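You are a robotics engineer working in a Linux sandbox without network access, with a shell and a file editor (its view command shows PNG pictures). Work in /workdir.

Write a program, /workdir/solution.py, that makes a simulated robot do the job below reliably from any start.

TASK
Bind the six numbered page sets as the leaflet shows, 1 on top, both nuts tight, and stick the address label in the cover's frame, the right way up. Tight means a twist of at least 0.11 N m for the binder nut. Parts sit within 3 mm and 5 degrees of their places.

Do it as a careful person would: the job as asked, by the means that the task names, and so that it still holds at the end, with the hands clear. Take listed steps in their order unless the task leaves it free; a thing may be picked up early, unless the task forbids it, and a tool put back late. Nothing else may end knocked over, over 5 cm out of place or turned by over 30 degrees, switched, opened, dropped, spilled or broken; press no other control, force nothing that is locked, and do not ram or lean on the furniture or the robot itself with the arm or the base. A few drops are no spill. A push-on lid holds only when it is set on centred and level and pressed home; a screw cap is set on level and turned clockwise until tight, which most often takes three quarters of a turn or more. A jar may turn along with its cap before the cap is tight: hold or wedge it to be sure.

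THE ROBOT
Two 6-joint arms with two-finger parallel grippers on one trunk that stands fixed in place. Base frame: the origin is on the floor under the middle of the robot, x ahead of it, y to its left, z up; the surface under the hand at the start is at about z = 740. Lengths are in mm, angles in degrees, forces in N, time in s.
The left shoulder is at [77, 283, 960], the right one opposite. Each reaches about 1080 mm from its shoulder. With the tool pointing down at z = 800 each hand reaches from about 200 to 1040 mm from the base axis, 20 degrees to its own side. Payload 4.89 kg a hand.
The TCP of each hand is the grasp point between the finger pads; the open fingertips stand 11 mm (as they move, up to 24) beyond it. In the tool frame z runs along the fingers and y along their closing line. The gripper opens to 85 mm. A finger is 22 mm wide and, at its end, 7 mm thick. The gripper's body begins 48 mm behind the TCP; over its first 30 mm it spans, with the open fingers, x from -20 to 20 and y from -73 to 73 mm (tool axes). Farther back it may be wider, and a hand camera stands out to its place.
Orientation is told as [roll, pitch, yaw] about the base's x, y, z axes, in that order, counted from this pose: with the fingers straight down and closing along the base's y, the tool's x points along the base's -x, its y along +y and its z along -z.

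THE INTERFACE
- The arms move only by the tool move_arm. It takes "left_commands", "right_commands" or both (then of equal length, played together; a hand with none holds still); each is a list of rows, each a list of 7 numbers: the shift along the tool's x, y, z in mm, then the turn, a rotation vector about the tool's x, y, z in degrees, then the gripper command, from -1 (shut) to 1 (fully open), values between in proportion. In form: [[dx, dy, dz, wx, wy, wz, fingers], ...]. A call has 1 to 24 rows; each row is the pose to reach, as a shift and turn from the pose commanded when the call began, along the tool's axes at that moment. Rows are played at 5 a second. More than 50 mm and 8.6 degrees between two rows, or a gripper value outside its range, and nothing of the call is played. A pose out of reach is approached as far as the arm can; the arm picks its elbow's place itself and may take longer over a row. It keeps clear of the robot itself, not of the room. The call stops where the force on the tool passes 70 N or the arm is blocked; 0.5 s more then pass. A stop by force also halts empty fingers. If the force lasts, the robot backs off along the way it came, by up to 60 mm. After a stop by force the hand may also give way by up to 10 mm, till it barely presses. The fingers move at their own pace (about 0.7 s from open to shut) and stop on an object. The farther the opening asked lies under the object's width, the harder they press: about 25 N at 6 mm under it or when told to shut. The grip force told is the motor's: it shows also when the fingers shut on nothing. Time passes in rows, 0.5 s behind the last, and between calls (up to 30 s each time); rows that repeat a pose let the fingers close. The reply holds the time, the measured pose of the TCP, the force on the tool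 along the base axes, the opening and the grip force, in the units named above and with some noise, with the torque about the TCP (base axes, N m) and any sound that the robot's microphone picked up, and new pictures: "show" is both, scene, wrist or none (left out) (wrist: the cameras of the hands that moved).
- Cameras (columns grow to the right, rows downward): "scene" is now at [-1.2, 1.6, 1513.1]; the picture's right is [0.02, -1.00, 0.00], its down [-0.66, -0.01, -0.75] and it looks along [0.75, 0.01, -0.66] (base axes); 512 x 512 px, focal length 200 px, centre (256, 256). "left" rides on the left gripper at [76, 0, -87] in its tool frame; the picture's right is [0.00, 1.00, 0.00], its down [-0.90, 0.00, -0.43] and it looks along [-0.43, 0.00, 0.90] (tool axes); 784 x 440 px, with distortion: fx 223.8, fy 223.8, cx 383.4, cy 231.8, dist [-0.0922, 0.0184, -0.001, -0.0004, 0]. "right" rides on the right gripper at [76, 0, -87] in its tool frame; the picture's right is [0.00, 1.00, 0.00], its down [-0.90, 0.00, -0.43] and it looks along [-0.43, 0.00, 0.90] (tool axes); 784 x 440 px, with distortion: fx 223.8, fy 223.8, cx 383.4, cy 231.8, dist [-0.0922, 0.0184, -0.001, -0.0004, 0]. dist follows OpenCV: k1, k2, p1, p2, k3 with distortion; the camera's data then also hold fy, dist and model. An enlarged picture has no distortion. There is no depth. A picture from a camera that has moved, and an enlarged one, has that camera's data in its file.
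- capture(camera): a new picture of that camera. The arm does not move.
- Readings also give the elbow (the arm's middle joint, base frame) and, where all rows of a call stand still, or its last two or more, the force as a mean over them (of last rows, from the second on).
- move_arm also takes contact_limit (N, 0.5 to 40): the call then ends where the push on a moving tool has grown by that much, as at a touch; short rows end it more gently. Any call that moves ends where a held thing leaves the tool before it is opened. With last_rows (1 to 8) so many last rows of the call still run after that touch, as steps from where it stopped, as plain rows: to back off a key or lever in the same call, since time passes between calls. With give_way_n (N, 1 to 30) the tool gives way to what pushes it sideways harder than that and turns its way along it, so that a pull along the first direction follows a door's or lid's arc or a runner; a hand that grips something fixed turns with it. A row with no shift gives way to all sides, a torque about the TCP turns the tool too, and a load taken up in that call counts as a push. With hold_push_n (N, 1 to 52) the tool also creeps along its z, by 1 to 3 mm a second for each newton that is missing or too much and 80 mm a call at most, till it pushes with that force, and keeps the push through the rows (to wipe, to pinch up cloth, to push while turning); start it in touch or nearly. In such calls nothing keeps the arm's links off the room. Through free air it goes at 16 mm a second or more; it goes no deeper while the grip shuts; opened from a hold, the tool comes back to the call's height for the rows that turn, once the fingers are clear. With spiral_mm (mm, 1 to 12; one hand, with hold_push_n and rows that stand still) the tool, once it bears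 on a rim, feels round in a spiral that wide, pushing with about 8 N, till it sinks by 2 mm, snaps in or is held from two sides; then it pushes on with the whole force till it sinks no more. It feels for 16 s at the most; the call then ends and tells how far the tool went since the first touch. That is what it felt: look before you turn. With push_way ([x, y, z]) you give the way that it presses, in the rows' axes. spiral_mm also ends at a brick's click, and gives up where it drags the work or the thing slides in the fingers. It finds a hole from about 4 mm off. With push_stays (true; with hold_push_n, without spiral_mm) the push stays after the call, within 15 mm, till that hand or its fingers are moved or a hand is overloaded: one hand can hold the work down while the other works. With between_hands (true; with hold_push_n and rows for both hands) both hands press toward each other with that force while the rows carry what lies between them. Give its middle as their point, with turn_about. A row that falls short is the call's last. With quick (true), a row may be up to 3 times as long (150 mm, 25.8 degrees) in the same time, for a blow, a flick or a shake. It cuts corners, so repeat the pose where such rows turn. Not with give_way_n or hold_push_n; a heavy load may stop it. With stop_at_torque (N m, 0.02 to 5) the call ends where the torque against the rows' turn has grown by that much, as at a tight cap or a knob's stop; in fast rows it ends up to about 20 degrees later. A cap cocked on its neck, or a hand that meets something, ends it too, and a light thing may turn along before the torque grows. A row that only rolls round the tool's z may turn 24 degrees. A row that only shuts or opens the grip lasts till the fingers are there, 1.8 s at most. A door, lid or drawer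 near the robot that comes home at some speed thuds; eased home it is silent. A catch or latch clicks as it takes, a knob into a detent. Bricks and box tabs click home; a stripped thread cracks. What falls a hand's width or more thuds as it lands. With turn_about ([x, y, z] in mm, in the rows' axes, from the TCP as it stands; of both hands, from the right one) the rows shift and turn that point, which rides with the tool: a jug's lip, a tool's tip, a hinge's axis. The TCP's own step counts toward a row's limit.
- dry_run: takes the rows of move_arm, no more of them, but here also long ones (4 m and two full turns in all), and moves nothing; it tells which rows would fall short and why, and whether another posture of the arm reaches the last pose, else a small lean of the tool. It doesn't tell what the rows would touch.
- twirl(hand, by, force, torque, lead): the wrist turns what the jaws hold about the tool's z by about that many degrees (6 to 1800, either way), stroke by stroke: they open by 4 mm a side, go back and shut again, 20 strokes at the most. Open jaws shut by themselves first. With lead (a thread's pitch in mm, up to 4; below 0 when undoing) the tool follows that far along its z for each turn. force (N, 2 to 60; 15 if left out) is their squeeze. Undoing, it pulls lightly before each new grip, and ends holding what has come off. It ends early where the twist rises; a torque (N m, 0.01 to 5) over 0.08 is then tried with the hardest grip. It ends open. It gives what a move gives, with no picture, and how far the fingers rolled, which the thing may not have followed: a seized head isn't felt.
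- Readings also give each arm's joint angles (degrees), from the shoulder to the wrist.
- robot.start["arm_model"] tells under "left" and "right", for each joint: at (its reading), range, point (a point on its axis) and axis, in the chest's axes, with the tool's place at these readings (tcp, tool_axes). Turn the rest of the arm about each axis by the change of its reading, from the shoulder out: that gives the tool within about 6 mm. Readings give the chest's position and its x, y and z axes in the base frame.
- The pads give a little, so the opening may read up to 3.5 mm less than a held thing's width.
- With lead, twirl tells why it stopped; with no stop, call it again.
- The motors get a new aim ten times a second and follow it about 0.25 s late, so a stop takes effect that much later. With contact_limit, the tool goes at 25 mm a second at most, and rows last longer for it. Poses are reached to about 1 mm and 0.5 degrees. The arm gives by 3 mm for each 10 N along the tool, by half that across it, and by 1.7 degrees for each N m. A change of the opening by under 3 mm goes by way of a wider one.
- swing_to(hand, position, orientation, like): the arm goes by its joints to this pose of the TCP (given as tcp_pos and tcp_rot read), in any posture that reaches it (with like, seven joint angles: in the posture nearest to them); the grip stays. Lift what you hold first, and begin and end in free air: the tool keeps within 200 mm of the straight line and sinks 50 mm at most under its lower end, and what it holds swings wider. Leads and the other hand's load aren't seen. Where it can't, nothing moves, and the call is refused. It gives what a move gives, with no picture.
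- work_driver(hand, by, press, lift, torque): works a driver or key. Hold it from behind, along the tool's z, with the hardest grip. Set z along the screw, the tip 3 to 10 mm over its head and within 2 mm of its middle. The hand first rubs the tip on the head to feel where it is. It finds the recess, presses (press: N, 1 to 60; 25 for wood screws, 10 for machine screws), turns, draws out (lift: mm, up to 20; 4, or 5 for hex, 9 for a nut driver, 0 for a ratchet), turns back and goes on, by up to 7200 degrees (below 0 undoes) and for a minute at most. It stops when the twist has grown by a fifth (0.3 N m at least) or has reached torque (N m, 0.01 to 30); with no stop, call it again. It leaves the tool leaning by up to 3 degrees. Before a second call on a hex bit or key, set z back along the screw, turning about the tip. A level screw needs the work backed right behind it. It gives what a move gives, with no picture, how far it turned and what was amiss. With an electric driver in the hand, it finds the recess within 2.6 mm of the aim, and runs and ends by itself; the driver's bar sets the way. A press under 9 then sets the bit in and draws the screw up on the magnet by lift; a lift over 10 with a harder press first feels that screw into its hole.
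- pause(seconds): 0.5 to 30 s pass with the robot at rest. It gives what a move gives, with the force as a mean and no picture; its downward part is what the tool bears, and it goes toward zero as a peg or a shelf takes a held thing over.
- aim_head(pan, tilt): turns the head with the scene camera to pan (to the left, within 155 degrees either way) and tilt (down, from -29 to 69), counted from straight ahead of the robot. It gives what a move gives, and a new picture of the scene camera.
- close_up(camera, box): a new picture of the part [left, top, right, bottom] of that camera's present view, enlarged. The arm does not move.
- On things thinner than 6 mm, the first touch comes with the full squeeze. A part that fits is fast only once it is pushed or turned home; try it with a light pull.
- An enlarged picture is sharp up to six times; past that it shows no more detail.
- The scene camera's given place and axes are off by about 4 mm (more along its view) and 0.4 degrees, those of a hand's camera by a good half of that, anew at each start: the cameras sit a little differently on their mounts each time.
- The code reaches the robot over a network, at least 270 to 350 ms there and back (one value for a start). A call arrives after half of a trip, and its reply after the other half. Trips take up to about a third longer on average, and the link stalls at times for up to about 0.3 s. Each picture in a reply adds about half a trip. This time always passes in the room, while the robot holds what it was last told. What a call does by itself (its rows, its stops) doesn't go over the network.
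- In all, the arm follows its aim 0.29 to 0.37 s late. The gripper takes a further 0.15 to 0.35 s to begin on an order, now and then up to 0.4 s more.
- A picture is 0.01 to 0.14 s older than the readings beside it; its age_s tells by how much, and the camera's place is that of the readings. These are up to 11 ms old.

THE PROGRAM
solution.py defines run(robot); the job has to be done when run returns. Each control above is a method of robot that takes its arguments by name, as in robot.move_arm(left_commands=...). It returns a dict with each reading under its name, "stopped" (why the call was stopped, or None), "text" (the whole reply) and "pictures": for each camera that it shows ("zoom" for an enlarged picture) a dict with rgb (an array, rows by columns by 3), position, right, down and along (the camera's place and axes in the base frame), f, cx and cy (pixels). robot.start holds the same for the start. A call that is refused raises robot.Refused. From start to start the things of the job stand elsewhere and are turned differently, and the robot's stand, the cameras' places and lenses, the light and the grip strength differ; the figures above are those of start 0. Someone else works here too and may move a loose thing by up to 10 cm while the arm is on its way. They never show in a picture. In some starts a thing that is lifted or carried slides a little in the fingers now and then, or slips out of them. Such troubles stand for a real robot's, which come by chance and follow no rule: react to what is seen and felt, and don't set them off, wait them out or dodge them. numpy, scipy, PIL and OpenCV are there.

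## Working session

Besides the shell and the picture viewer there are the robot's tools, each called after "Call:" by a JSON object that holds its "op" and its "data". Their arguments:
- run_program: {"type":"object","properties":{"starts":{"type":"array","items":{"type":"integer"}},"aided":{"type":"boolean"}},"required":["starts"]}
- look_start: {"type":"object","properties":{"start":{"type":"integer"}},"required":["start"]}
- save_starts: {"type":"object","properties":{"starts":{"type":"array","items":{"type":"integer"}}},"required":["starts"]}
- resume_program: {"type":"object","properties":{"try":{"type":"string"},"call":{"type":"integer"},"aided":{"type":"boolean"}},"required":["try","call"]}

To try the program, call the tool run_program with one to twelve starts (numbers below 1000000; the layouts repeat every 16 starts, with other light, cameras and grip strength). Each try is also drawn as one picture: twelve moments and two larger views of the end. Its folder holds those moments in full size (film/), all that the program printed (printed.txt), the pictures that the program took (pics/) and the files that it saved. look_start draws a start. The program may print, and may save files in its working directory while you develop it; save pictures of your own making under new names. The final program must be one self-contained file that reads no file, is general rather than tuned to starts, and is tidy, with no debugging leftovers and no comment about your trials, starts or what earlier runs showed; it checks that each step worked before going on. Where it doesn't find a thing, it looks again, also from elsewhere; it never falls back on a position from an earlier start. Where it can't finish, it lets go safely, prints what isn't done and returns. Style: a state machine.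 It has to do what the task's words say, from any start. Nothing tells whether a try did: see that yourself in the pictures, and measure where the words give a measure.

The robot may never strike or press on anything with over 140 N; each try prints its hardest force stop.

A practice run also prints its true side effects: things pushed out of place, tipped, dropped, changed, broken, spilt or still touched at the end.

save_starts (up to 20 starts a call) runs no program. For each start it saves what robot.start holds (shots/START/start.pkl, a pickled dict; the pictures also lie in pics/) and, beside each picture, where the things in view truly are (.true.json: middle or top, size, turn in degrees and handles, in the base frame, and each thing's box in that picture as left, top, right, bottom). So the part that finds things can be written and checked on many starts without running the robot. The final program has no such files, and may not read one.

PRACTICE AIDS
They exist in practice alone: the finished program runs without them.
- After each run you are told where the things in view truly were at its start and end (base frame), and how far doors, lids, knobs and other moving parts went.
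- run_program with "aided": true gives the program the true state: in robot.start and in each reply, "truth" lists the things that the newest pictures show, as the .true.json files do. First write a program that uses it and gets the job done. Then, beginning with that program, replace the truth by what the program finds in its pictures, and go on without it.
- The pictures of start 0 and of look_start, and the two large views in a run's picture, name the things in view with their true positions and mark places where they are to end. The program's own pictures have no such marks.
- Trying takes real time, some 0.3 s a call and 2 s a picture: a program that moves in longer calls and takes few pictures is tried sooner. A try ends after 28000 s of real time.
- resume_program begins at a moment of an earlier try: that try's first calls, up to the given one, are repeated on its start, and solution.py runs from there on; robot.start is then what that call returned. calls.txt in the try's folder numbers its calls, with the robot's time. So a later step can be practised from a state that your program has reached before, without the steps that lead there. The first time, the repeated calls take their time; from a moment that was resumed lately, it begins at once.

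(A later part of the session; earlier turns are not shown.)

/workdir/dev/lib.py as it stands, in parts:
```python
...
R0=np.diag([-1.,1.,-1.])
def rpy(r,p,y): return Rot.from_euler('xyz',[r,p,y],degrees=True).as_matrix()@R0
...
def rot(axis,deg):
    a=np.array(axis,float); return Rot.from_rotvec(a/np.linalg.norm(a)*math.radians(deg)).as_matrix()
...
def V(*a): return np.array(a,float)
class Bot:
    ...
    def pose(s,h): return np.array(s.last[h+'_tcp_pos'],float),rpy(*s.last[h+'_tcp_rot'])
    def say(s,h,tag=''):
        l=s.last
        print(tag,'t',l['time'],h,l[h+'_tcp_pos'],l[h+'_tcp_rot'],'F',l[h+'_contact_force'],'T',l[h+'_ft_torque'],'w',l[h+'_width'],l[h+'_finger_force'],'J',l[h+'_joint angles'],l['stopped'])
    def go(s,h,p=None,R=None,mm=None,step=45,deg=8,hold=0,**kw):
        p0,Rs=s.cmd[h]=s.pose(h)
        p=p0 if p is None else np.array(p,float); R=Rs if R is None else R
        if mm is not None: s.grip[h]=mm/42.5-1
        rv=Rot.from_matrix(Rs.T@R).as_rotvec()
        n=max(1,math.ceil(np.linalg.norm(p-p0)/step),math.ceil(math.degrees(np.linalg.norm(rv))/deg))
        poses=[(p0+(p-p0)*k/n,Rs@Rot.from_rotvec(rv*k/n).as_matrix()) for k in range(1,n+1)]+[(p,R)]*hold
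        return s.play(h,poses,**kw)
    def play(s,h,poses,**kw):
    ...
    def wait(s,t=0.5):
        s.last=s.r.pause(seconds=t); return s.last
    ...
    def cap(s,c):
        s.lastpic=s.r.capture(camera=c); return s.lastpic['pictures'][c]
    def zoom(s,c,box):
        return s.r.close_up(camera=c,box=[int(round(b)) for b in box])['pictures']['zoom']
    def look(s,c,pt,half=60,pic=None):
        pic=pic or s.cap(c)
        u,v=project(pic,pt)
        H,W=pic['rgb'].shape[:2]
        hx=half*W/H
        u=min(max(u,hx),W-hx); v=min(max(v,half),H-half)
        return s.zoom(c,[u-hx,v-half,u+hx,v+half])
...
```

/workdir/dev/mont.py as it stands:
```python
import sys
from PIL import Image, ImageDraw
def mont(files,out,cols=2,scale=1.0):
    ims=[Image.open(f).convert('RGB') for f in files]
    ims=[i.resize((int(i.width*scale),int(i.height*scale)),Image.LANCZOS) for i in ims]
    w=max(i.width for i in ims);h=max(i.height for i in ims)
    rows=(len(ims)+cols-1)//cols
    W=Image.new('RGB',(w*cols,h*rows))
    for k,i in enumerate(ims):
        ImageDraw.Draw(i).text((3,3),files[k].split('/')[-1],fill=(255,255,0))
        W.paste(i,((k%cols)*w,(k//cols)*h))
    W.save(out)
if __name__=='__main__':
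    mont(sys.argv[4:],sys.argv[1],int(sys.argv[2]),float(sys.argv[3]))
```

Call:
{"op": "run_program", "data": {"starts": [3], "aided": true}}

```text
start 3: the program ran to its end; ended at 35 s after 29 calls; force stops 0; side effects: pb set6 is still touched; picture: runs/004_start3/film.png
truly, at the start (base frame, mm): red page set middle [755.0, 290.0, 839.0], turned -90.0 degrees; orange page set middle [857.0, 290.0, 851.0], turned -90.0 degrees; yellow page set middle [687.0, 290.0, 831.0], turned -90.0 degrees; green page set middle [823.0, 290.0, 847.0], turned -90.0 degrees; blue page set middle [721.0, 290.0, 835.0], turned -90.0 degrees; purple page set middle [789.0, 290.0, 843.0], turned -90.0 degrees; front cover middle [891.0, 290.0, 846.0], turned -90.0 degrees; address label middle [869.0, -389.0, 815.0], turned -84.0 degrees; clamp bar middle [921.0, -261.0, 744.0], turned -22.0 degrees; binder nut middle [721.0, -178.0, 746.0], turned 172.0 degrees; binder nut middle [788.0, -243.0, 746.0], turned 129.0 degrees; post binder middle [810.0, 0.0, 818.0], turned -90.0 degrees
truly, at the end (base frame, mm): red page set middle [755.0, 290.0, 839.0], turned -90.0 degrees; orange page set middle [857.0, 290.0, 851.0], turned -90.0 degrees; yellow page set middle [687.0, 290.0, 831.0], turned -90.0 degrees; green page set middle [823.0, 290.0, 847.0], turned -90.0 degrees; blue page set middle [721.0, 290.0, 835.0], turned -90.0 degrees; purple page set middle [814.0, -1.0, 887.0], turned -90.0 degrees; front cover middle [891.0, 290.0, 846.0], turned -90.0 degrees; address label middle [869.0, -389.0, 815.0], turned -84.0 degrees; clamp bar middle [921.0, -261.0, 744.0], turned -22.0 degrees; binder nut middle [721.0, -178.0, 746.0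], turned 172.0 degrees; binder nut middle [788.0, -243.0, 746.0], turned 129.0 degrees; post binder middle [810.0, 0.0, 818.0], turned -90.0 degrees; leaflet middle [1085.0, 50.0, 873.0], turned -90.0 degrees; label feeder middle [918.0, -384.0, 777.0], turned -84.0 degrees
 t 3.5 left [699.4, 290.1, 1048.9] [0.0, 0.0, 90.1] F [-0.1, 1.4, 0.3] T [0.0, 0.0, -0.01] w 85.2 0.1 J [-0.4, 21.0, 0.0, 78.7, 99.7, 90.0, 89.7] None
 t 4.8 left [699.3, 290.4, 1048.9] [-0.1, 0.0, 90.0] F [-1.0, 0.3, -0.7] T [0.01, -0.01, 0.01] w 85.2 0.0 J [-0.4, 20.9, 0.0, 78.8, 99.8, 90.0, 89.7] None
 t 6.2 left [699.4, 290.4, 1048.9] [-0.1, 0.0, 90.0] F [0.1, -0.5, 0.1] T [0.02, -0.03, -0.02] w 85.2 0.1 J [-0.4, 20.9, 0.0, 78.8, 99.8, 90.0, 89.7] None
 t 7.9 left [786.8, 290.6, 989.7] [0.1, -0.1, 90.0] F [-0.2, 0.7, -0.2] T [-0.03, -0.04, -0.02] w 85.2 0.0 J [-0.3, 34.8, 0.0, 66.6, 101.2, 90.1, 89.7] None
[('purple page set', [789.0, 290.0, 843.0], -90.0, 92, [760.0, 926.0])]
 t 10.6 left [790.1, 289.1, 961.6] [0.2, -0.1, 90.0] F [0.2, 0.4, 0.2] T [0.04, -0.03, -0.02] w 14.3 0.0 J [-0.2, 36.2, 0.0, 68.3, 104.4, 90.1, 89.8] None
 t 12.9 left [789.9, 289.3, 908.2] [-0.4, 0.0, 89.9] F [-0.7, -1.3, 8.9] T [-0.08, -0.35, -0.05] w 14.3 0.3 J [-0.3, 38.2, 0.0, 73.4, 112.0, 90.0, 89.7] None
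 t 15.6 left [788.7, 289.2, 908.2] [0.1, 0.2, 89.9] F [-1.2, 0.3, 7.9] T [-0.06, 0.15, 0.01] w 2.4 16.3 J [-0.3, 38.3, 0.0, 73.1, 111.3, 89.8, 89.6] None
[('purple page set', [788.0, 290.0, 843.0], -90.0, 91, [760.0, 926.0])]
 t 18.3 left [790.4, 290.6, 961.0] [0.0, 0.1, 89.9] F [-0.1, 0.5, -0.7] T [0.03, 0.02, -0.01] w 2.4 16.4 J [-0.4, 36.1, 0.0, 68.7, 104.8, 89.9, 89.5] None
[('purple page set', [790.0, 291.0, 896.0], -90.0, 90, [812.0, 979.0])]
 t 20.7 left [789.3, 289.4, 1083.4] [0.0, 0.1, 89.9] F [-0.4, 0.0, -0.9] T [0.0, 0.01, -0.01] w 2.4 16.4 J [-0.3, 33.9, 0.0, 54.2, 88.1, 89.9, 89.6] None
[('purple page set', [789.0, 290.0, 1018.0], -90.0, 90, [935.0, 1102.0])]
 t 24.0 left [748.9, 150.7, 1053.0] [-69.9, 0.1, 89.9] F [0.1, -0.6, -0.6] T [-0.02, 0.04, -0.01] w 2.4 16.5 J [15.7, 30.1, 0.0, 106.6, 205.9, 104.7, 95.6] None
[('purple page set', [811.0, 151.0, 1030.0], -90.0, 20, [1000.0, 1060.0])]
 t 28.6 left [752.0, -2.4, 910.2] [-69.9, 0.1, 90.0] F [0.6, 1.0, 0.1] T [-0.01, 0.1, 0.0] w 2.4 16.3 J [29.9, 53.1, 0.0, 90.1, 210.3, 117.9, 101.3] None
[('purple page set', [814.0, -1.0, 887.0], -90.0, 20, [857.0, 917.0])]
 t 33.2 right [829.7, -79.2, 979.9] [14.9, 25.1, -90.0] F [0.6, 0.1, 0.3] T [0.02, -0.01, 0.0] w 85.3 0.0 J [8.6, 39.7, 0.0, 69.6, 129.0, 68.5, 105.7] None
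[('purple page set', [814.0, -1.0, 887.0], -90.0, 20, [857.0, 917.0])]
```

```bash
cd /workdir && ls runs/004_start3/pics/*.png | tr '\n' ' '; python3 dev/mont.py pics/m.png 2 1 $(ls runs/004_start3/pics/0*.png | sort | sed -n 4,11p); python3 dev/mont.py pics/m2.png 2 1 $(ls runs/004_start3/pics/0*.png | sort | sed -n 14,20p)
```

```text
runs/004_start3/pics/000_left.png runs/004_start3/pics/000_right.png runs/004_start3/pics/000_scene.png runs/004_start3/pics/006_left.png runs/004_start3/pics/007_zoom.png runs/004_start3/pics/009_left.png runs/004_start3/pics/012_left.png runs/004_start3/pics/013_zoom.png runs/004_start3/pics/015_left.png runs/004_start3/pics/016_zoom.png runs/004_start3/pics/019_left.png runs/004_start3/pics/021_left.png runs/004_start3/pics/024_left.png runs/004_start3/pics/027_left.png runs/004_start3/pics/028_zoom.png runs/004_start3/pics/031_right.png runs/004_start3/pics/032_zoom.png runs/004_start3/pics/033_scene.png runs/004_start3/pics/034_zoom.png 
```

View /workdir/pics/m.png

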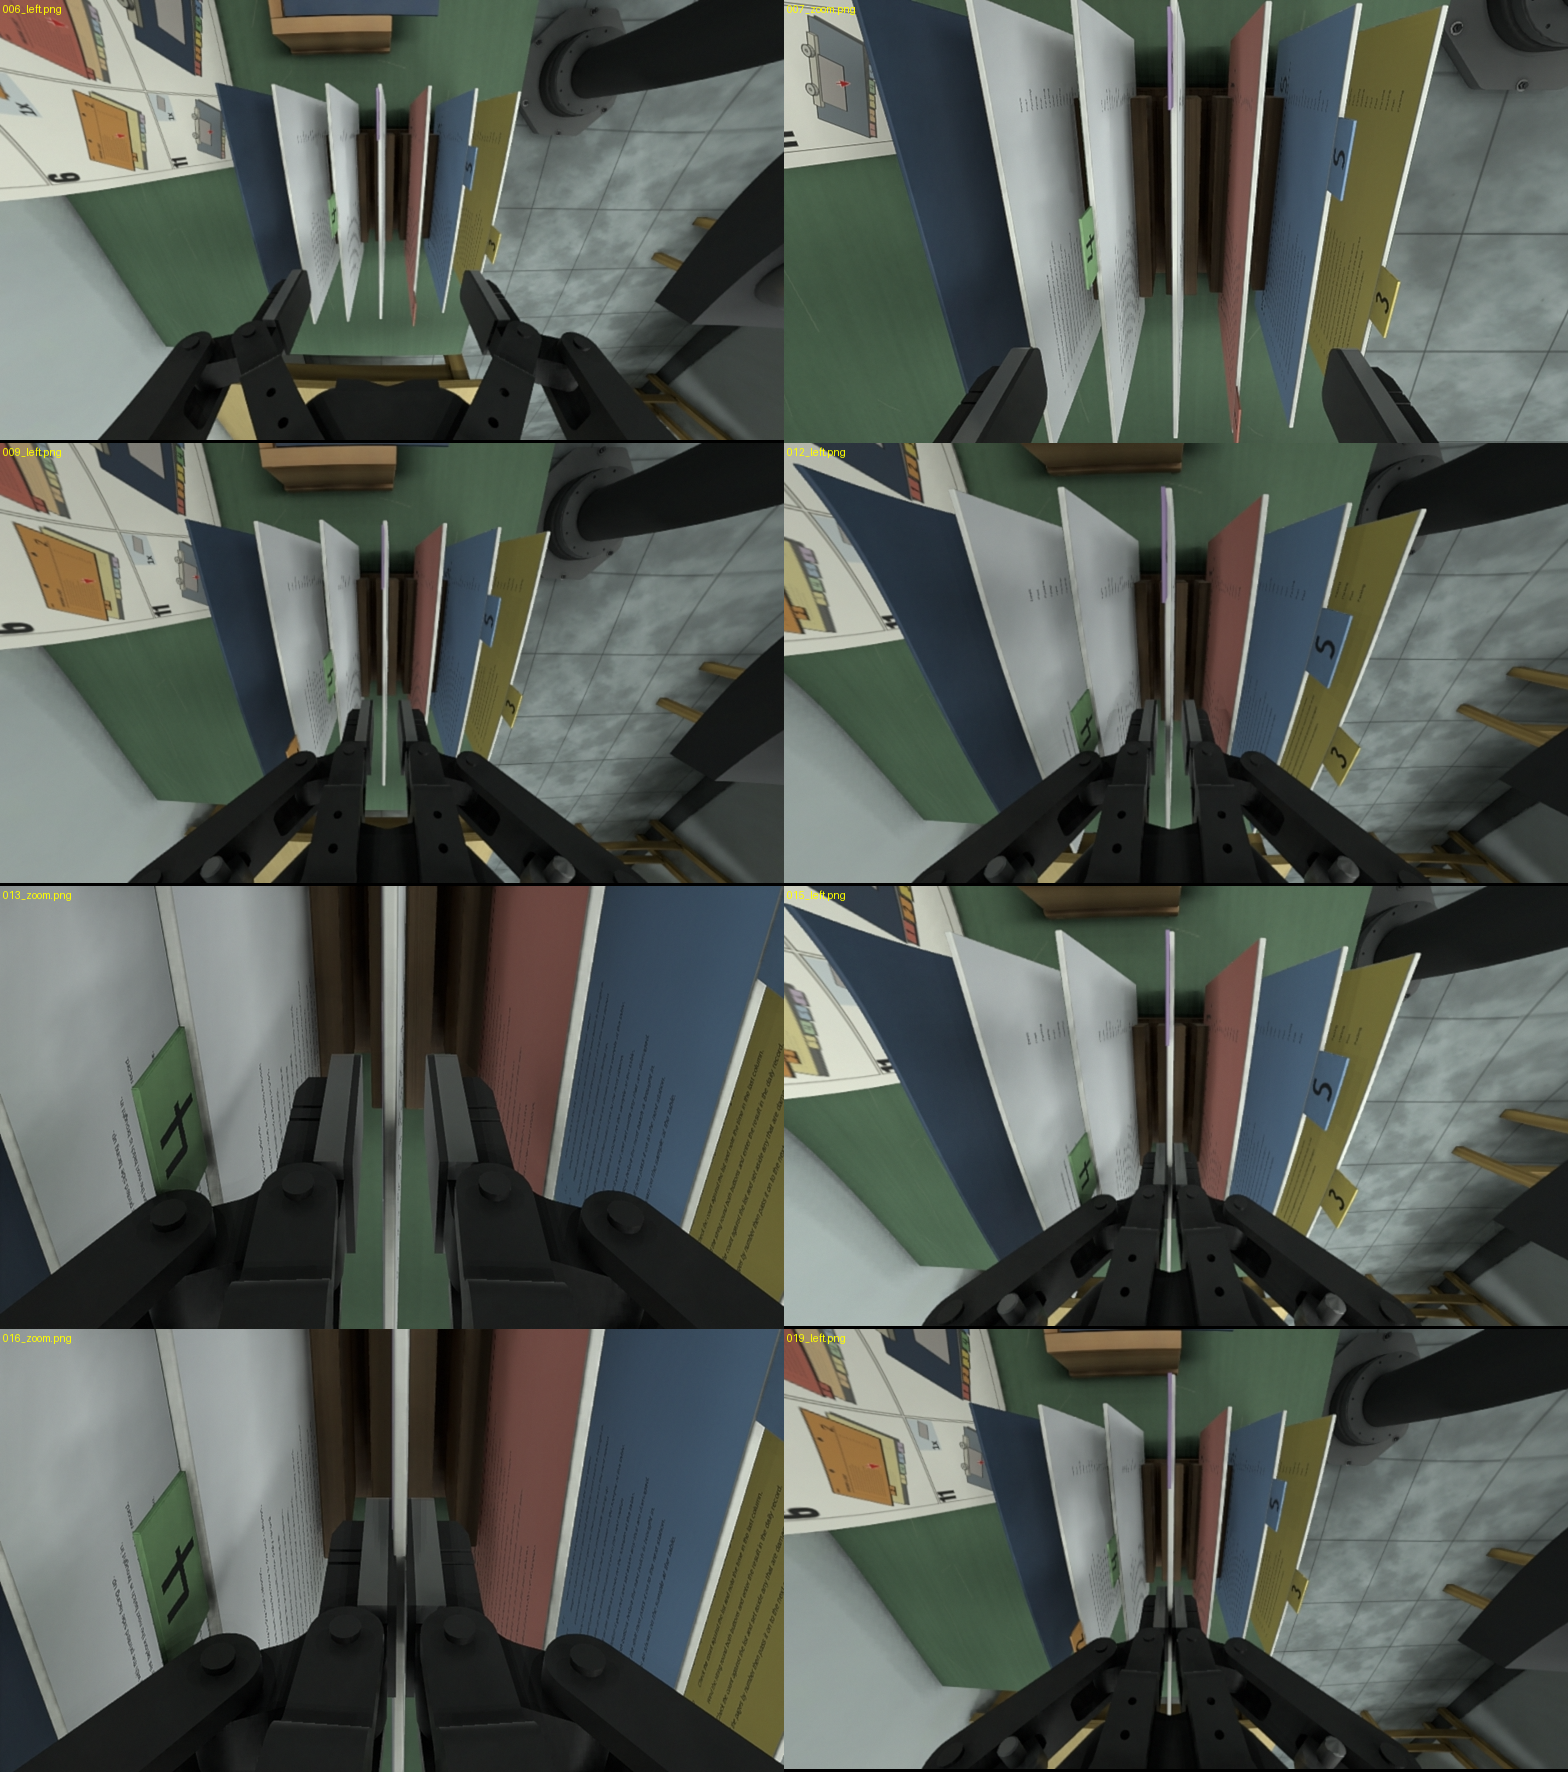

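View /workdir/pics/m2.png

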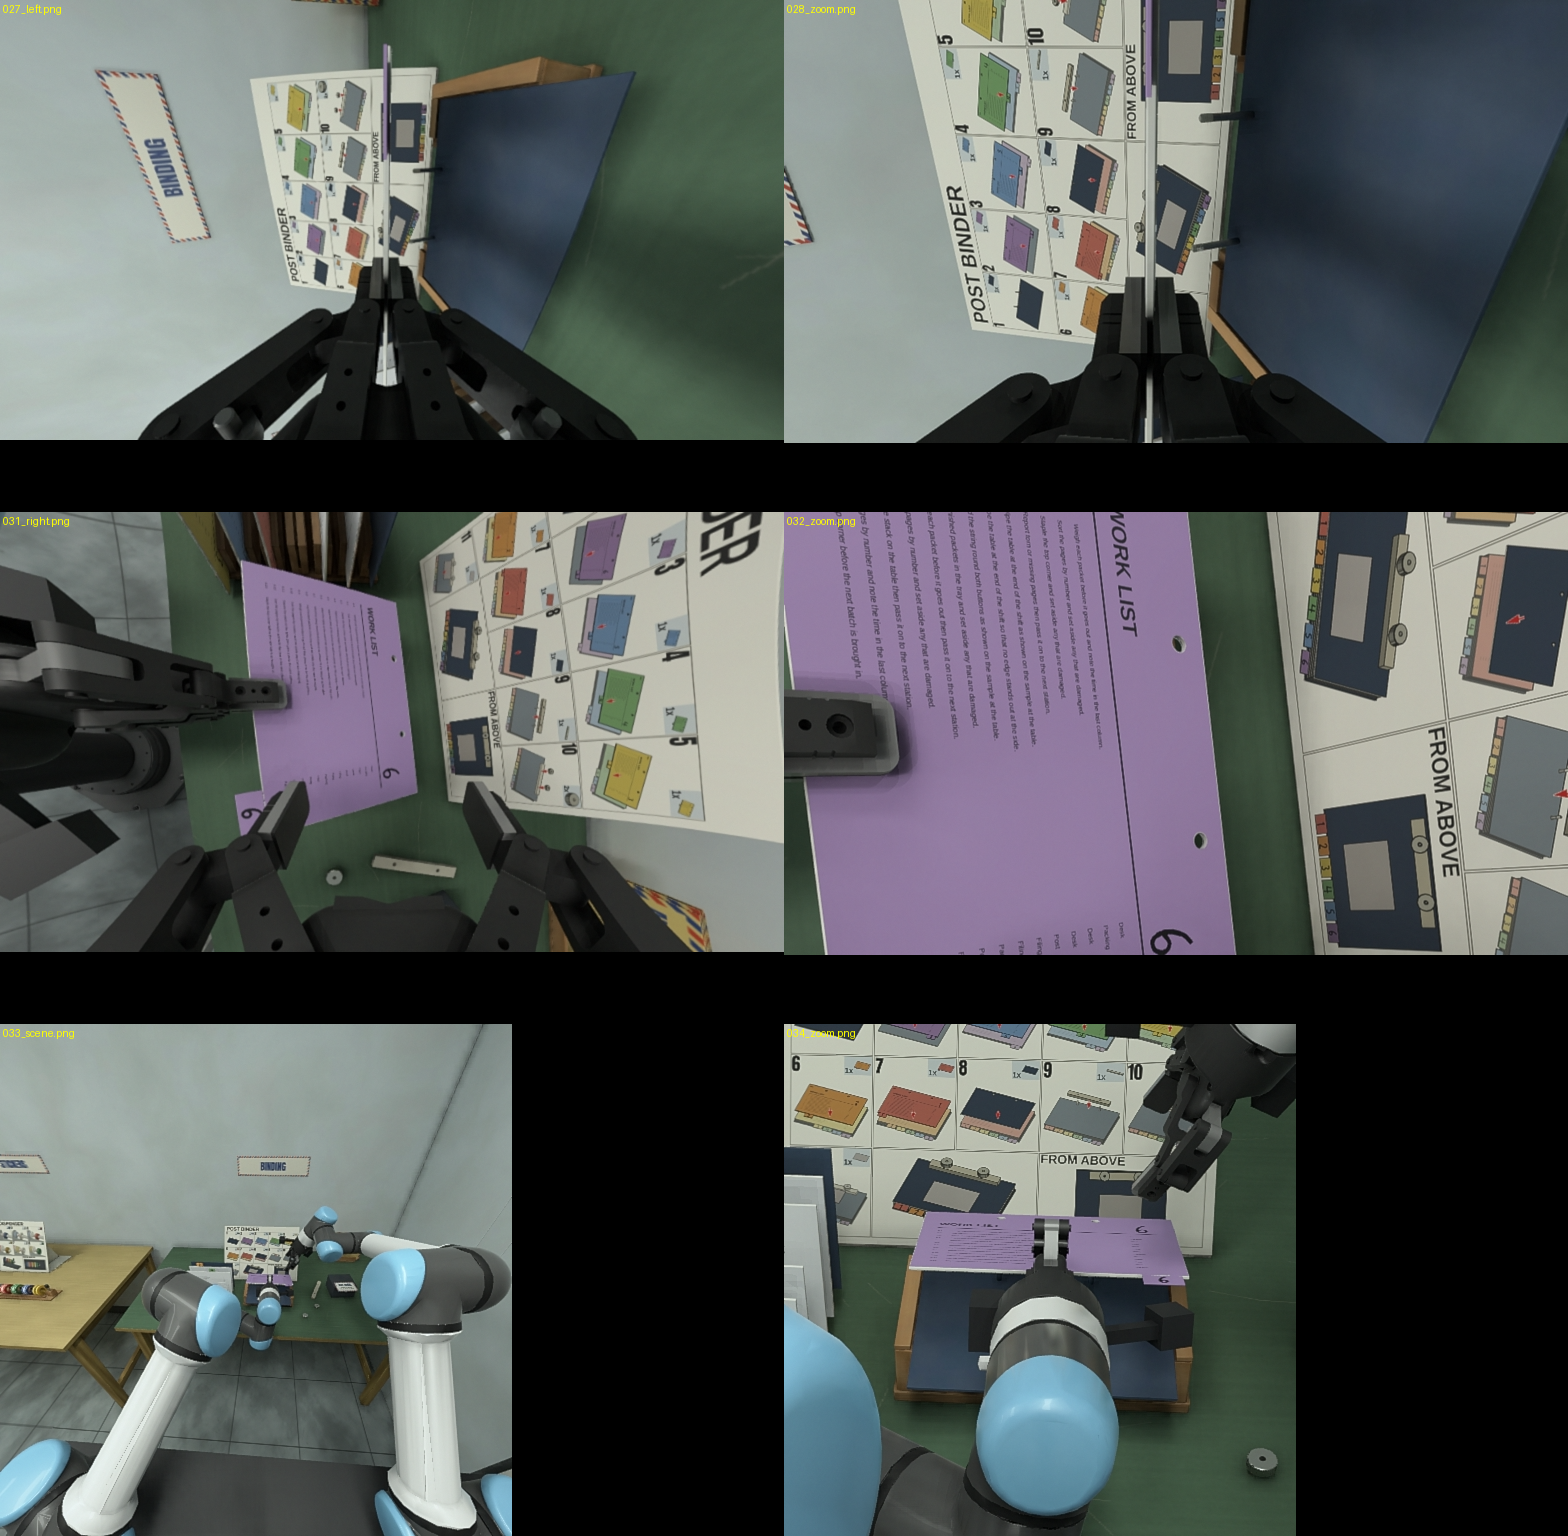

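```bash
cd /workdir/dev && cat > e3.py <<'EOF'
def run(robot):
    b=Bot(robot)
    L='left'
    np.set_printoptions(precision=2,suppress=True)
    p0,R0_=b.pose(L)
    cmd=p0.copy()
    def mv(d,n=1,hold=0,**kw):
        nonlocal cmd
        d=V(*d); cmd=cmd+d
        rows=[[float(v) for v in R0_.T@d*min(k+1,n)/n]+[0,0,0,-1] for k in range(n+hold)]
        b.last=robot.move_arm(left_commands=rows,**kw)
        print(d,n,hold,'t',b.last['time'],'err',b.pose(L)[0]-cmd,b.last['left_tcp_rot'])
    def w(t=0.5):
        b.wait(t); print('   wait','t',b.last['time'],'err',b.pose(L)[0]-cmd,b.last['left_tcp_rot'],b.last['left_contact_force'],b.last['left_ft_torque'])
    w();w(2)
    mv((-40,0,0));w();w(2)
    mv((40,0,0),1,3);w();w(2)
    for k in range(4): mv((0.5,0,0))
    for k in range(4): mv((-0.5,0,0))
    for k in range(4): mv((0,0.5,0))
    for k in range(4): mv((0,-0.5,0))
    for k in range(4): mv((0,0,1))
    for k in range(4): mv((0,0,-2))
    w(2)
    print(b.last['text'])
    print(robot.start.keys())
    r=robot.dry_run(left_commands=[[0,0,100,0,0,0,-1],[0,0,500,0,0,0,-1]]); print(r)
EOF
cat lib.py e3.py > ../solution.py; cat ../runs/004_start3/calls.txt | tail -8
```

```text
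22 28.6 s move_arm
23 28.9 s capture
24 29.5 s close_up
25 33.2 s move_arm
26 33.5 s capture
27 34.0 s close_up
28 34.5 s capture
29 35.0 s close_up
```

Call:
{"op": "resume_program", "data": {"try": "004_start3", "call": 27, "aided": true}}

```text
start 3: the program ran to its end; ended at 79 s after 34 calls; force stops 0; side effects: pb set6 is still touched; picture: runs/005_start3/film.png
truly, at the start (base frame, mm): red page set middle [755.0, 290.0, 839.0], turned -90.0 degrees; orange page set middle [857.0, 290.0, 851.0], turned -90.0 degrees; yellow page set middle [687.0, 290.0, 831.0], turned -90.0 degrees; green page set middle [823.0, 290.0, 847.0], turned -90.0 degrees; blue page set middle [721.0, 290.0, 835.0], turned -90.0 degrees; purple page set middle [789.0, 290.0, 843.0], turned -90.0 degrees; front cover middle [891.0, 290.0, 846.0], turned -90.0 degrees; address label middle [869.0, -389.0, 815.0], turned -84.0 degrees; clamp bar middle [921.0, -261.0, 744.0], turned -22.0 degrees; binder nut middle [721.0, -178.0, 746.0], turned 172.0 degrees; binder nut middle [788.0, -243.0, 746.0], turned 129.0 degrees; post binder middle [810.0, 0.0, 818.0], turned -90.0 degrees
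truly, at the end (base frame, mm): red page set middle [755.0, 290.0, 839.0], turned -90.0 degrees; orange page set middle [857.0, 290.0, 851.0], turned -90.0 degrees; yellow page set middle [687.0, 290.0, 831.0], turned -90.0 degrees; green page set middle [821.0, 290.0, 847.0], turned -90.0 degrees; blue page set middle [721.0, 290.0, 835.0], turned -90.0 degrees; purple page set middle [814.0, 0.0, 882.0], turned -90.0 degrees; front cover middle [891.0, 290.0, 846.0], turned -90.0 degrees; address label middle [869.0, -389.0, 815.0], turned -84.0 degrees; clamp bar middle [921.0, -261.0, 744.0], turned -22.0 degrees; binder nut middle [721.0, -178.0, 746.0], turned 172.0 degrees; binder nut middle [788.0, -243.0, 746.0], turned 129.0 degrees; post binder middle [810.0, 0.0, 818.0], turned -90.0 degrees; leaflet middle [1085.0, 50.0, 873.0], turned -90.0 degrees; label feeder middle [918.0, -384.0, 777.0], turned -84.0 degrees
lt', '2.58 times; it has an f, cx and cy of its own', 'truth', 'pictures', 'arm_model'])
{'stopped': None, 'text': 'left hand would fall short: row 2 (row 2: joint 3 at its end (1 is at the shoulder); short by 213.0 mm and 0.0 degrees; no clear posture reaches the last pose from here)', 'left hand would fall short': 'row 2 (row 2: joint 3 at its end (1 is at the shoulder); short by 213.0 mm and 0.0 degrees; no clear posture reaches the last pose from here)', 'truth': [{'name': 'red page set', 'centre': [755.0, 290.0, 839.0], 'size': [210.0, 166.0, 2.0], 'yaw': -90.0, 'tilt': 92, 'foot_top_z': [756.0, 922.0]}, {'name': 'orange page set', 'centre': [857.0, 290.0, 851.0], 'size': [210.0, 166.0, 2.0], 'yaw': -90.0, 'tilt': 92, 'foot_top_z': [768.0, 934.0]}, {'name': 'yellow page set', 'centre': [687.0, 290.0, 831.0], 'size': [210.0, 166.0, 2.0], 'yaw':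 -90.0, 'tilt': 92, 'foot_top_z': [748.0, 914.0]}, {'name': 'green page set', 'centre': [821.0, 290.0, 847.0], 'size': [210.0, 166.0, 2.0], 'yaw': -90.0, 'tilt': 90, 'foot_top_z': [764.0, 930.0]}, {'name': 'blue page set', 'centre': [721.0, 290.0, 835.0], 'size': [210.0, 166.0, 2.0], 'yaw': -90.0, 'tilt': 92, 'foot_top_z': [752.0, 918.0]}, {'name': 'purple page set', 'centre': [814.0, 0.0, 882.0], 'size': [210.0, 166.0, 2.0], 'yaw': -90.0, 'tilt': 20, 'foot_top_z': [852.0, 912.0]}, {'name': 'front cover', 'centre': [891.0, 290.0, 846.0], 'size': [214.0, 148.0, 2.0], 'yaw': -90.0, 'tilt': 92, 'foot_top_z': [772.0, 920.0]}, {'name': 'address label', 'centre': [869.0, -389.0, 815.0], 'size': [100.0, 68.0, 0.0], 'yaw': -84.0, 'tilt': 0, 'foot_top_z': [815.0, 816.0]}, {'name': 'clamp bar', 'centre': [921.0, -261.0, 744.0], 'size': [150.0, 18.0, 9.0], 'yaw': -22.0, 'tilt': 0, 'foot_top_z': [740.0, 749.0]}, {'name': 'binder nut', 'centre': [721.0, -178.0, 746.0], 'size': [24.0, 24.0, 13.0], 'yaw': 172.0, 'tilt': 0, 'foot_top_z': [740.0, 753.0]}, {'name': 'binder nut', 'centre': [788.0, -243.0, 746.0], 'size': [24.0, 24.0, 13.0], 'yaw': 129.0, 'tilt': 0, 'foot_top_z': [740.0, 753.0]}, {'name': 'post binder', 'centre': [810.0, 0.0, 818.0], 'size': [214.0, 152.0, 36.0], 'yaw': -90.0, 'tilt': 0, 'foot_top_z': [800.0, 836.0]}, {'name': 'leaflet', 'centre': [1085.0, 50.0, 873.0], 'size': [420.0, 193.0, 265.0], 'yaw': -90.0, 'tilt': 0, 'foot_top_z': [740.0, 1005.0]}, {'name': 'label feeder', 'centre': [918.0, -384.0, 777.0], 'size': [120.0, 118.0, 75.0], 'yaw': -84.0, 'tilt': 0, 'foot_top_z': [740.0, 815.0]}], 'pictures': {}}
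```

```bash
cd /workdir; cat $(ls -d runs/* | tail -1)/printed.txt | cut -c1-600
```

```text
   wait t 34.6 err [0. 0. 0.] [-69.9, 0.1, 90.0] [-0.2, -0.7, 0.1] [0.01, 0.04, -0.02]
   wait t 37.4 err [0. 0. 0.] [-69.9, 0.1, 90.0] [-0.4, -0.7, 0.1] [0.0, 0.04, 0.03]
[-40.   0.   0.] 1 0 t 38.5 err [ 2.1  1.1 -1.8] [-69.9, 0.1, 90.0]
   wait t 39.9 err [ 2.1  0.9 -1.6] [-69.9, 0.1, 90.0] [0.2, -0.3, -0.2] [0.01, 0.04, 0.02]
   wait t 42.7 err [ 2.1  0.9 -1.6] [-69.9, 0.1, 90.0] [-0.1, -0.9, -1.0] [-0.01, 0.05, -0.02]
[40.  0.  0.] 1 3 t 44.4 err [ 2.6  2.3 -2.3] [-69.9, 0.1, 90.0]
   wait t 45.7 err [ 2.6  2.3 -2.3] [-69.9, 0.1, 90.0] [0.0, -0.1, 0.4] [-0.01, 0.07, -0.01]
   wait t 48.6 err [ 2.6  2.3 -2.3] [-69.9, 0.1, 90.0] [1.4, 0.3, -1.0] [0.02, 0.05, 0.03]
[0.5 0.  0. ] 1 0 t 49.7 err [ 2.1  2.3 -2.3] [-69.9, 0.1, 90.0]
[0.5 0.  0. ] 1 0 t 50.8 err [ 1.6  2.3 -2.3] [-69.9, 0.1, 90.0]
[0.5 0.  0. ] 1 0 t 52.0 err [ 2.3  1.4 -2.4] [-69.9, 0.1, 90.0]
[0.5 0.  0. ] 1 0 t 53.1 err [ 1.9  1.5 -1.2] [-69.9, 0.1, 90.0]
[-0.5  0.   0. ] 1 0 t 54.2 err [ 1.4  1.4 -1.5] [-69.9, 0.1, 90.0]
[-0.5  0.   0. ] 1 0 t 55.4 err [ 1.   1.3 -1.8] [-69.9, 0.1, 90.0]
[-0.5  0.   0. ] 1 0 t 56.5 err [ 1.4  1.3 -1.8] [-69.9, 0.1, 90.0]
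[-0.5  0.   0. ] 1 0 t 57.6 err [ 0.9  1.3 -1.8] [-69.9, 0.1, 90.0]
[0.  0.5 0. ] 1 0 t 58.7 err [ 0.9  0.8 -1.8] [-69.9, 0.1, 90.0]
[0.  0.5 0. ] 1 0 t 59.9 err [ 0.9  1.4 -1.7] [-69.9, 0.1, 90.0]
[0.  0.5 0. ] 1 0 t 61.0 err [ 0.8  1.8 -1.3] [-69.9, 0.1, 90.0]
[0.  0.5 0. ] 1 0 t 62.1 err [ 0.8  2.  -1.5] [-69.9, 0.1, 90.0]
[ 0.  -0.5  0. ] 1 0 t 63.3 err [ 1.1  1.4 -1.4] [-69.9, 0.1, 90.0]
[ 0.  -0.5  0. ] 1 0 t 64.4 err [ 1.1  2.  -1.4] [-69.9, 0.1, 90.0]
[ 0.  -0.5  0. ] 1 0 t 65.5 err [ 1.1  1.7 -1.8] [-69.9, 0.1, 90.0]
[ 0.  -0.5  0. ] 1 0 t 66.7 err [ 0.2  1.1 -1.8] [-69.9, 0.1, 90.0]
[0. 0. 1.] 1 0 t 67.8 err [ 0.3  1.2 -1.7] [-69.9, 0.1, 90.0]
[0. 0. 1.] 1 0 t 68.9 err [-0.1  1.1 -1. ] [-69.9, 0.1, 90.0]
[0. 0. 1.] 1 0 t 70.0 err [ 0.1  1.1 -1.2] [-69.9, 0.1, 90.0]
[0. 0. 1.] 1 0 t 71.2 err [ 0.3  1.3 -1.5] [-69.9, 0.1, 90.0]
[ 0.  0. -2.] 1 0 t 72.3 err [0.2 1.2 0. ] [-69.9, 0.1, 90.0]
[ 0.  0. -2.] 1 0 t 73.4 err [ 0.5  1.2 -1.6] [-69.9, 0.1, 90.0]
[ 0.  0. -2.] 1 0 t 74.5 err [ 0.4  1.1 -1.8] [-69.9, 0.1, 90.0]
[ 0.  0. -2.] 1 0 t 75.7 err [ 0.4  1.2 -1.1] [-69.9, 0.1, 90.0]
   wait t 78.5 err [ 0.4  1.2 -1.1] [-69.9, 0.1, 90.0] [-0.2, -0.7, -0.5] [0.03, 0.03, 0.02]
time: 78.5
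left_tcp_pos: [752.1, -0.4, 904.7]
left_tcp_rot: [-69.9, 0.1, 90.0]
left_contact_force: [-0.2, -0.7, -0.5]
left_mean force: [-0.21, 0.11, -0.64]
left_ft_torque: [0.03, 0.03, 0.02]
left_width: 2.4
left_finger_force: 16.6
left_joint angles: [29.8, 53.6, 0.0, 90.3, 210.9, 117.8, 101.2]
left_elbow: [354.3, 243.1, 1213.2]
right_tcp_pos: [829.6, -78.3, 980.3]
right_tcp_rot: [15.0, 25.0, -90.0]
right_contact_force: [-0.6, 0.0, 0.2]
right_mean force: [-0.01, -0.07, -0.17]
right_ft_torque: [-0.05, 0.02, -0.01]
right_width: 85.3
right_finger_force: 0.0
right_joint angles: [8.6, 39.7, 0.0, 69.5, 129.1, 68.6, 105.7]
right_elbow: [325.5, -371.6, 1288.3]
chest position: [0.0, 0.0, 960.3]
chest axes: [[1.0, 0.0, 0.0], [0.0, 1.0, 0.0], [0.0, 0.0, 1.0]]
head pan, tilt: [3.6, 38.3]
dict_keys(['stopped', 'text', 'time', 'left_tcp_pos', 'left_tcp_rot', 'left_contact_force', 'left_ft_torque', 'left_width', 'left_finger_force', 'left_joint angles', 'left_elbow', 'right_tcp_pos', 'right_tcp_rot', 'right_contact_force', 'right_ft_torque', 'right_width', 'right_finger_force', 'right_joint angles', 'right_elbow', 'chest position', 'chest axes', 'head pan, tilt', '2.58 times; it has an f, cx and cy of its own', 'truth', 'pictures', 'arm_model'])
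{'stopped': None, 'text': 'left hand would fall short: row 2 (row 2: joint 3 at its end (1 is at the shoulder); short by 213.0 mm and 0.0 degrees; no clear posture reaches the last pose from here)', 'left hand would fall short': 'row 2 (row 2: joint 3 at its end (1 is at the shoulder); short by 213.0 mm and 0.0 degrees; no clear posture reaches the last pose from here)', 'truth': [{'name': 'red page set', 'centre': [755.0, 290.0, 839.0], 'size': [210.0, 166.0, 2.0], 'yaw': -90.0, 'tilt': 92, 'foot_top_z': [756.0, 922.0]}, {'name': 'orange page set', 'centre': [857.0, 290.0, 851.0], 'size': [21
```

```bash
cd /workdir/dev && cat >> lib.py <<'EOF'
CAM_AT=V(76,0,-87); CAM_ALONG=V(-0.4305,0,0.9026); CAM_DOWN=V(-0.9026,0,-0.4305)
BASE={'left':V(60,420,960),'right':V(60,-420,960)}
def posture(h,p,R):
    w=p-242*R[:,2]; d=w-BASE[h]; r=math.hypot(d[0],d[1]); off=134 if h=='right' else -134
    head=math.atan2(d[1],d[0])-math.asin(off/r)
    n=V(-math.sin(head),math.cos(head),0); a=np.cross(R[:,2],n); a/=np.linalg.norm(a)
    e=w-100*a-off*n-BASE[h]
    spin=math.degrees(math.atan2(np.cross(-a,R[:,0])@R[:,2],-a@R[:,0]))
    return 817-np.linalg.norm(e),spin
def hand_R(head,tilt,spin): return rot(Z,head)@rot(Y,-tilt)@rot(Z,spin)@R0
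def heading(h,p): return math.degrees(math.atan2(p[1]-BASE[h][1],p[0]-BASE[h][0]))
def view(h,M,spin,tilt,dist=190,off=5):
    for t in range(tilt,70,3):
        R=hand_R(heading(h,M),t,spin)
        d=CAM_ALONG*math.cos(math.radians(off))-CAM_DOWN*math.sin(math.radians(off))
        p=M-R@(CAM_AT+dist*d)
        if posture(h,p,R)[0]>20: return p,R
def travel(b,h,p,R,**kw):
    p0,Ra=b.pose(h)
    s0=posture(h,p0,Ra)[1]; s1=posture(h,p,R)[1]
    A=Ra@rot(Z,-s0); B=R@rot(Z,-s1)
    rv=Rot.from_matrix(A.T@B).as_rotvec()
    n=max(1,math.ceil(np.linalg.norm(p-p0)/45),math.ceil((abs(s1-s0)+math.degrees(np.linalg.norm(rv)))/8.3))
    return b.play(h,[(p0+(p-p0)*k/n,A@Rot.from_rotvec(rv*k/n).as_matrix()@rot(Z,s0+(s1-s0)*k/n)) for k in range(1,n+1)],**kw)
EOF
cat > e4.py <<'EOF'
import time
def run(robot):
    b=Bot(robot)
    t0=time.time()
    h='right'
    b.go('left',[600,380,1100],rpy(0,0,0))
    b.go('right',[600,-330,1100],rpy(0,0,0))
    r=robot.aim_head(pan=0,tilt=42)
    b.zoom('scene',[150,175,362,300])
    b.cap('left'); b.cap('right')
    T=b.lastpic['truth']
    c=[t for t in T if 'yellow' in t['name']][0]['centre']
    M=V(c[0]+123+62,c[1]-290,836)
    print([(t['name'],t['centre'],t['yaw'],t['size']) for t in T if t['name'] in('leaflet','label feeder')])
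    for spin,tilt in((90,15),(0,5),(-90,15),(-150,30)):
        p,R=view(h,M,spin,tilt)
        travel(b,h,p,R); b.say(h,str(posture(h,p,R)))
        pic=b.cap(h)
        b.look(h,M,65,pic)
    print([(t['name'],t['centre'],t['yaw'],t['size']) for t in b.lastpic['truth'] if t['name'] in('leaflet','label feeder')])
    print(time.time()-t0)
EOF
cat lib.py e4.py > ../solution.py
```

```text
(no output)
```

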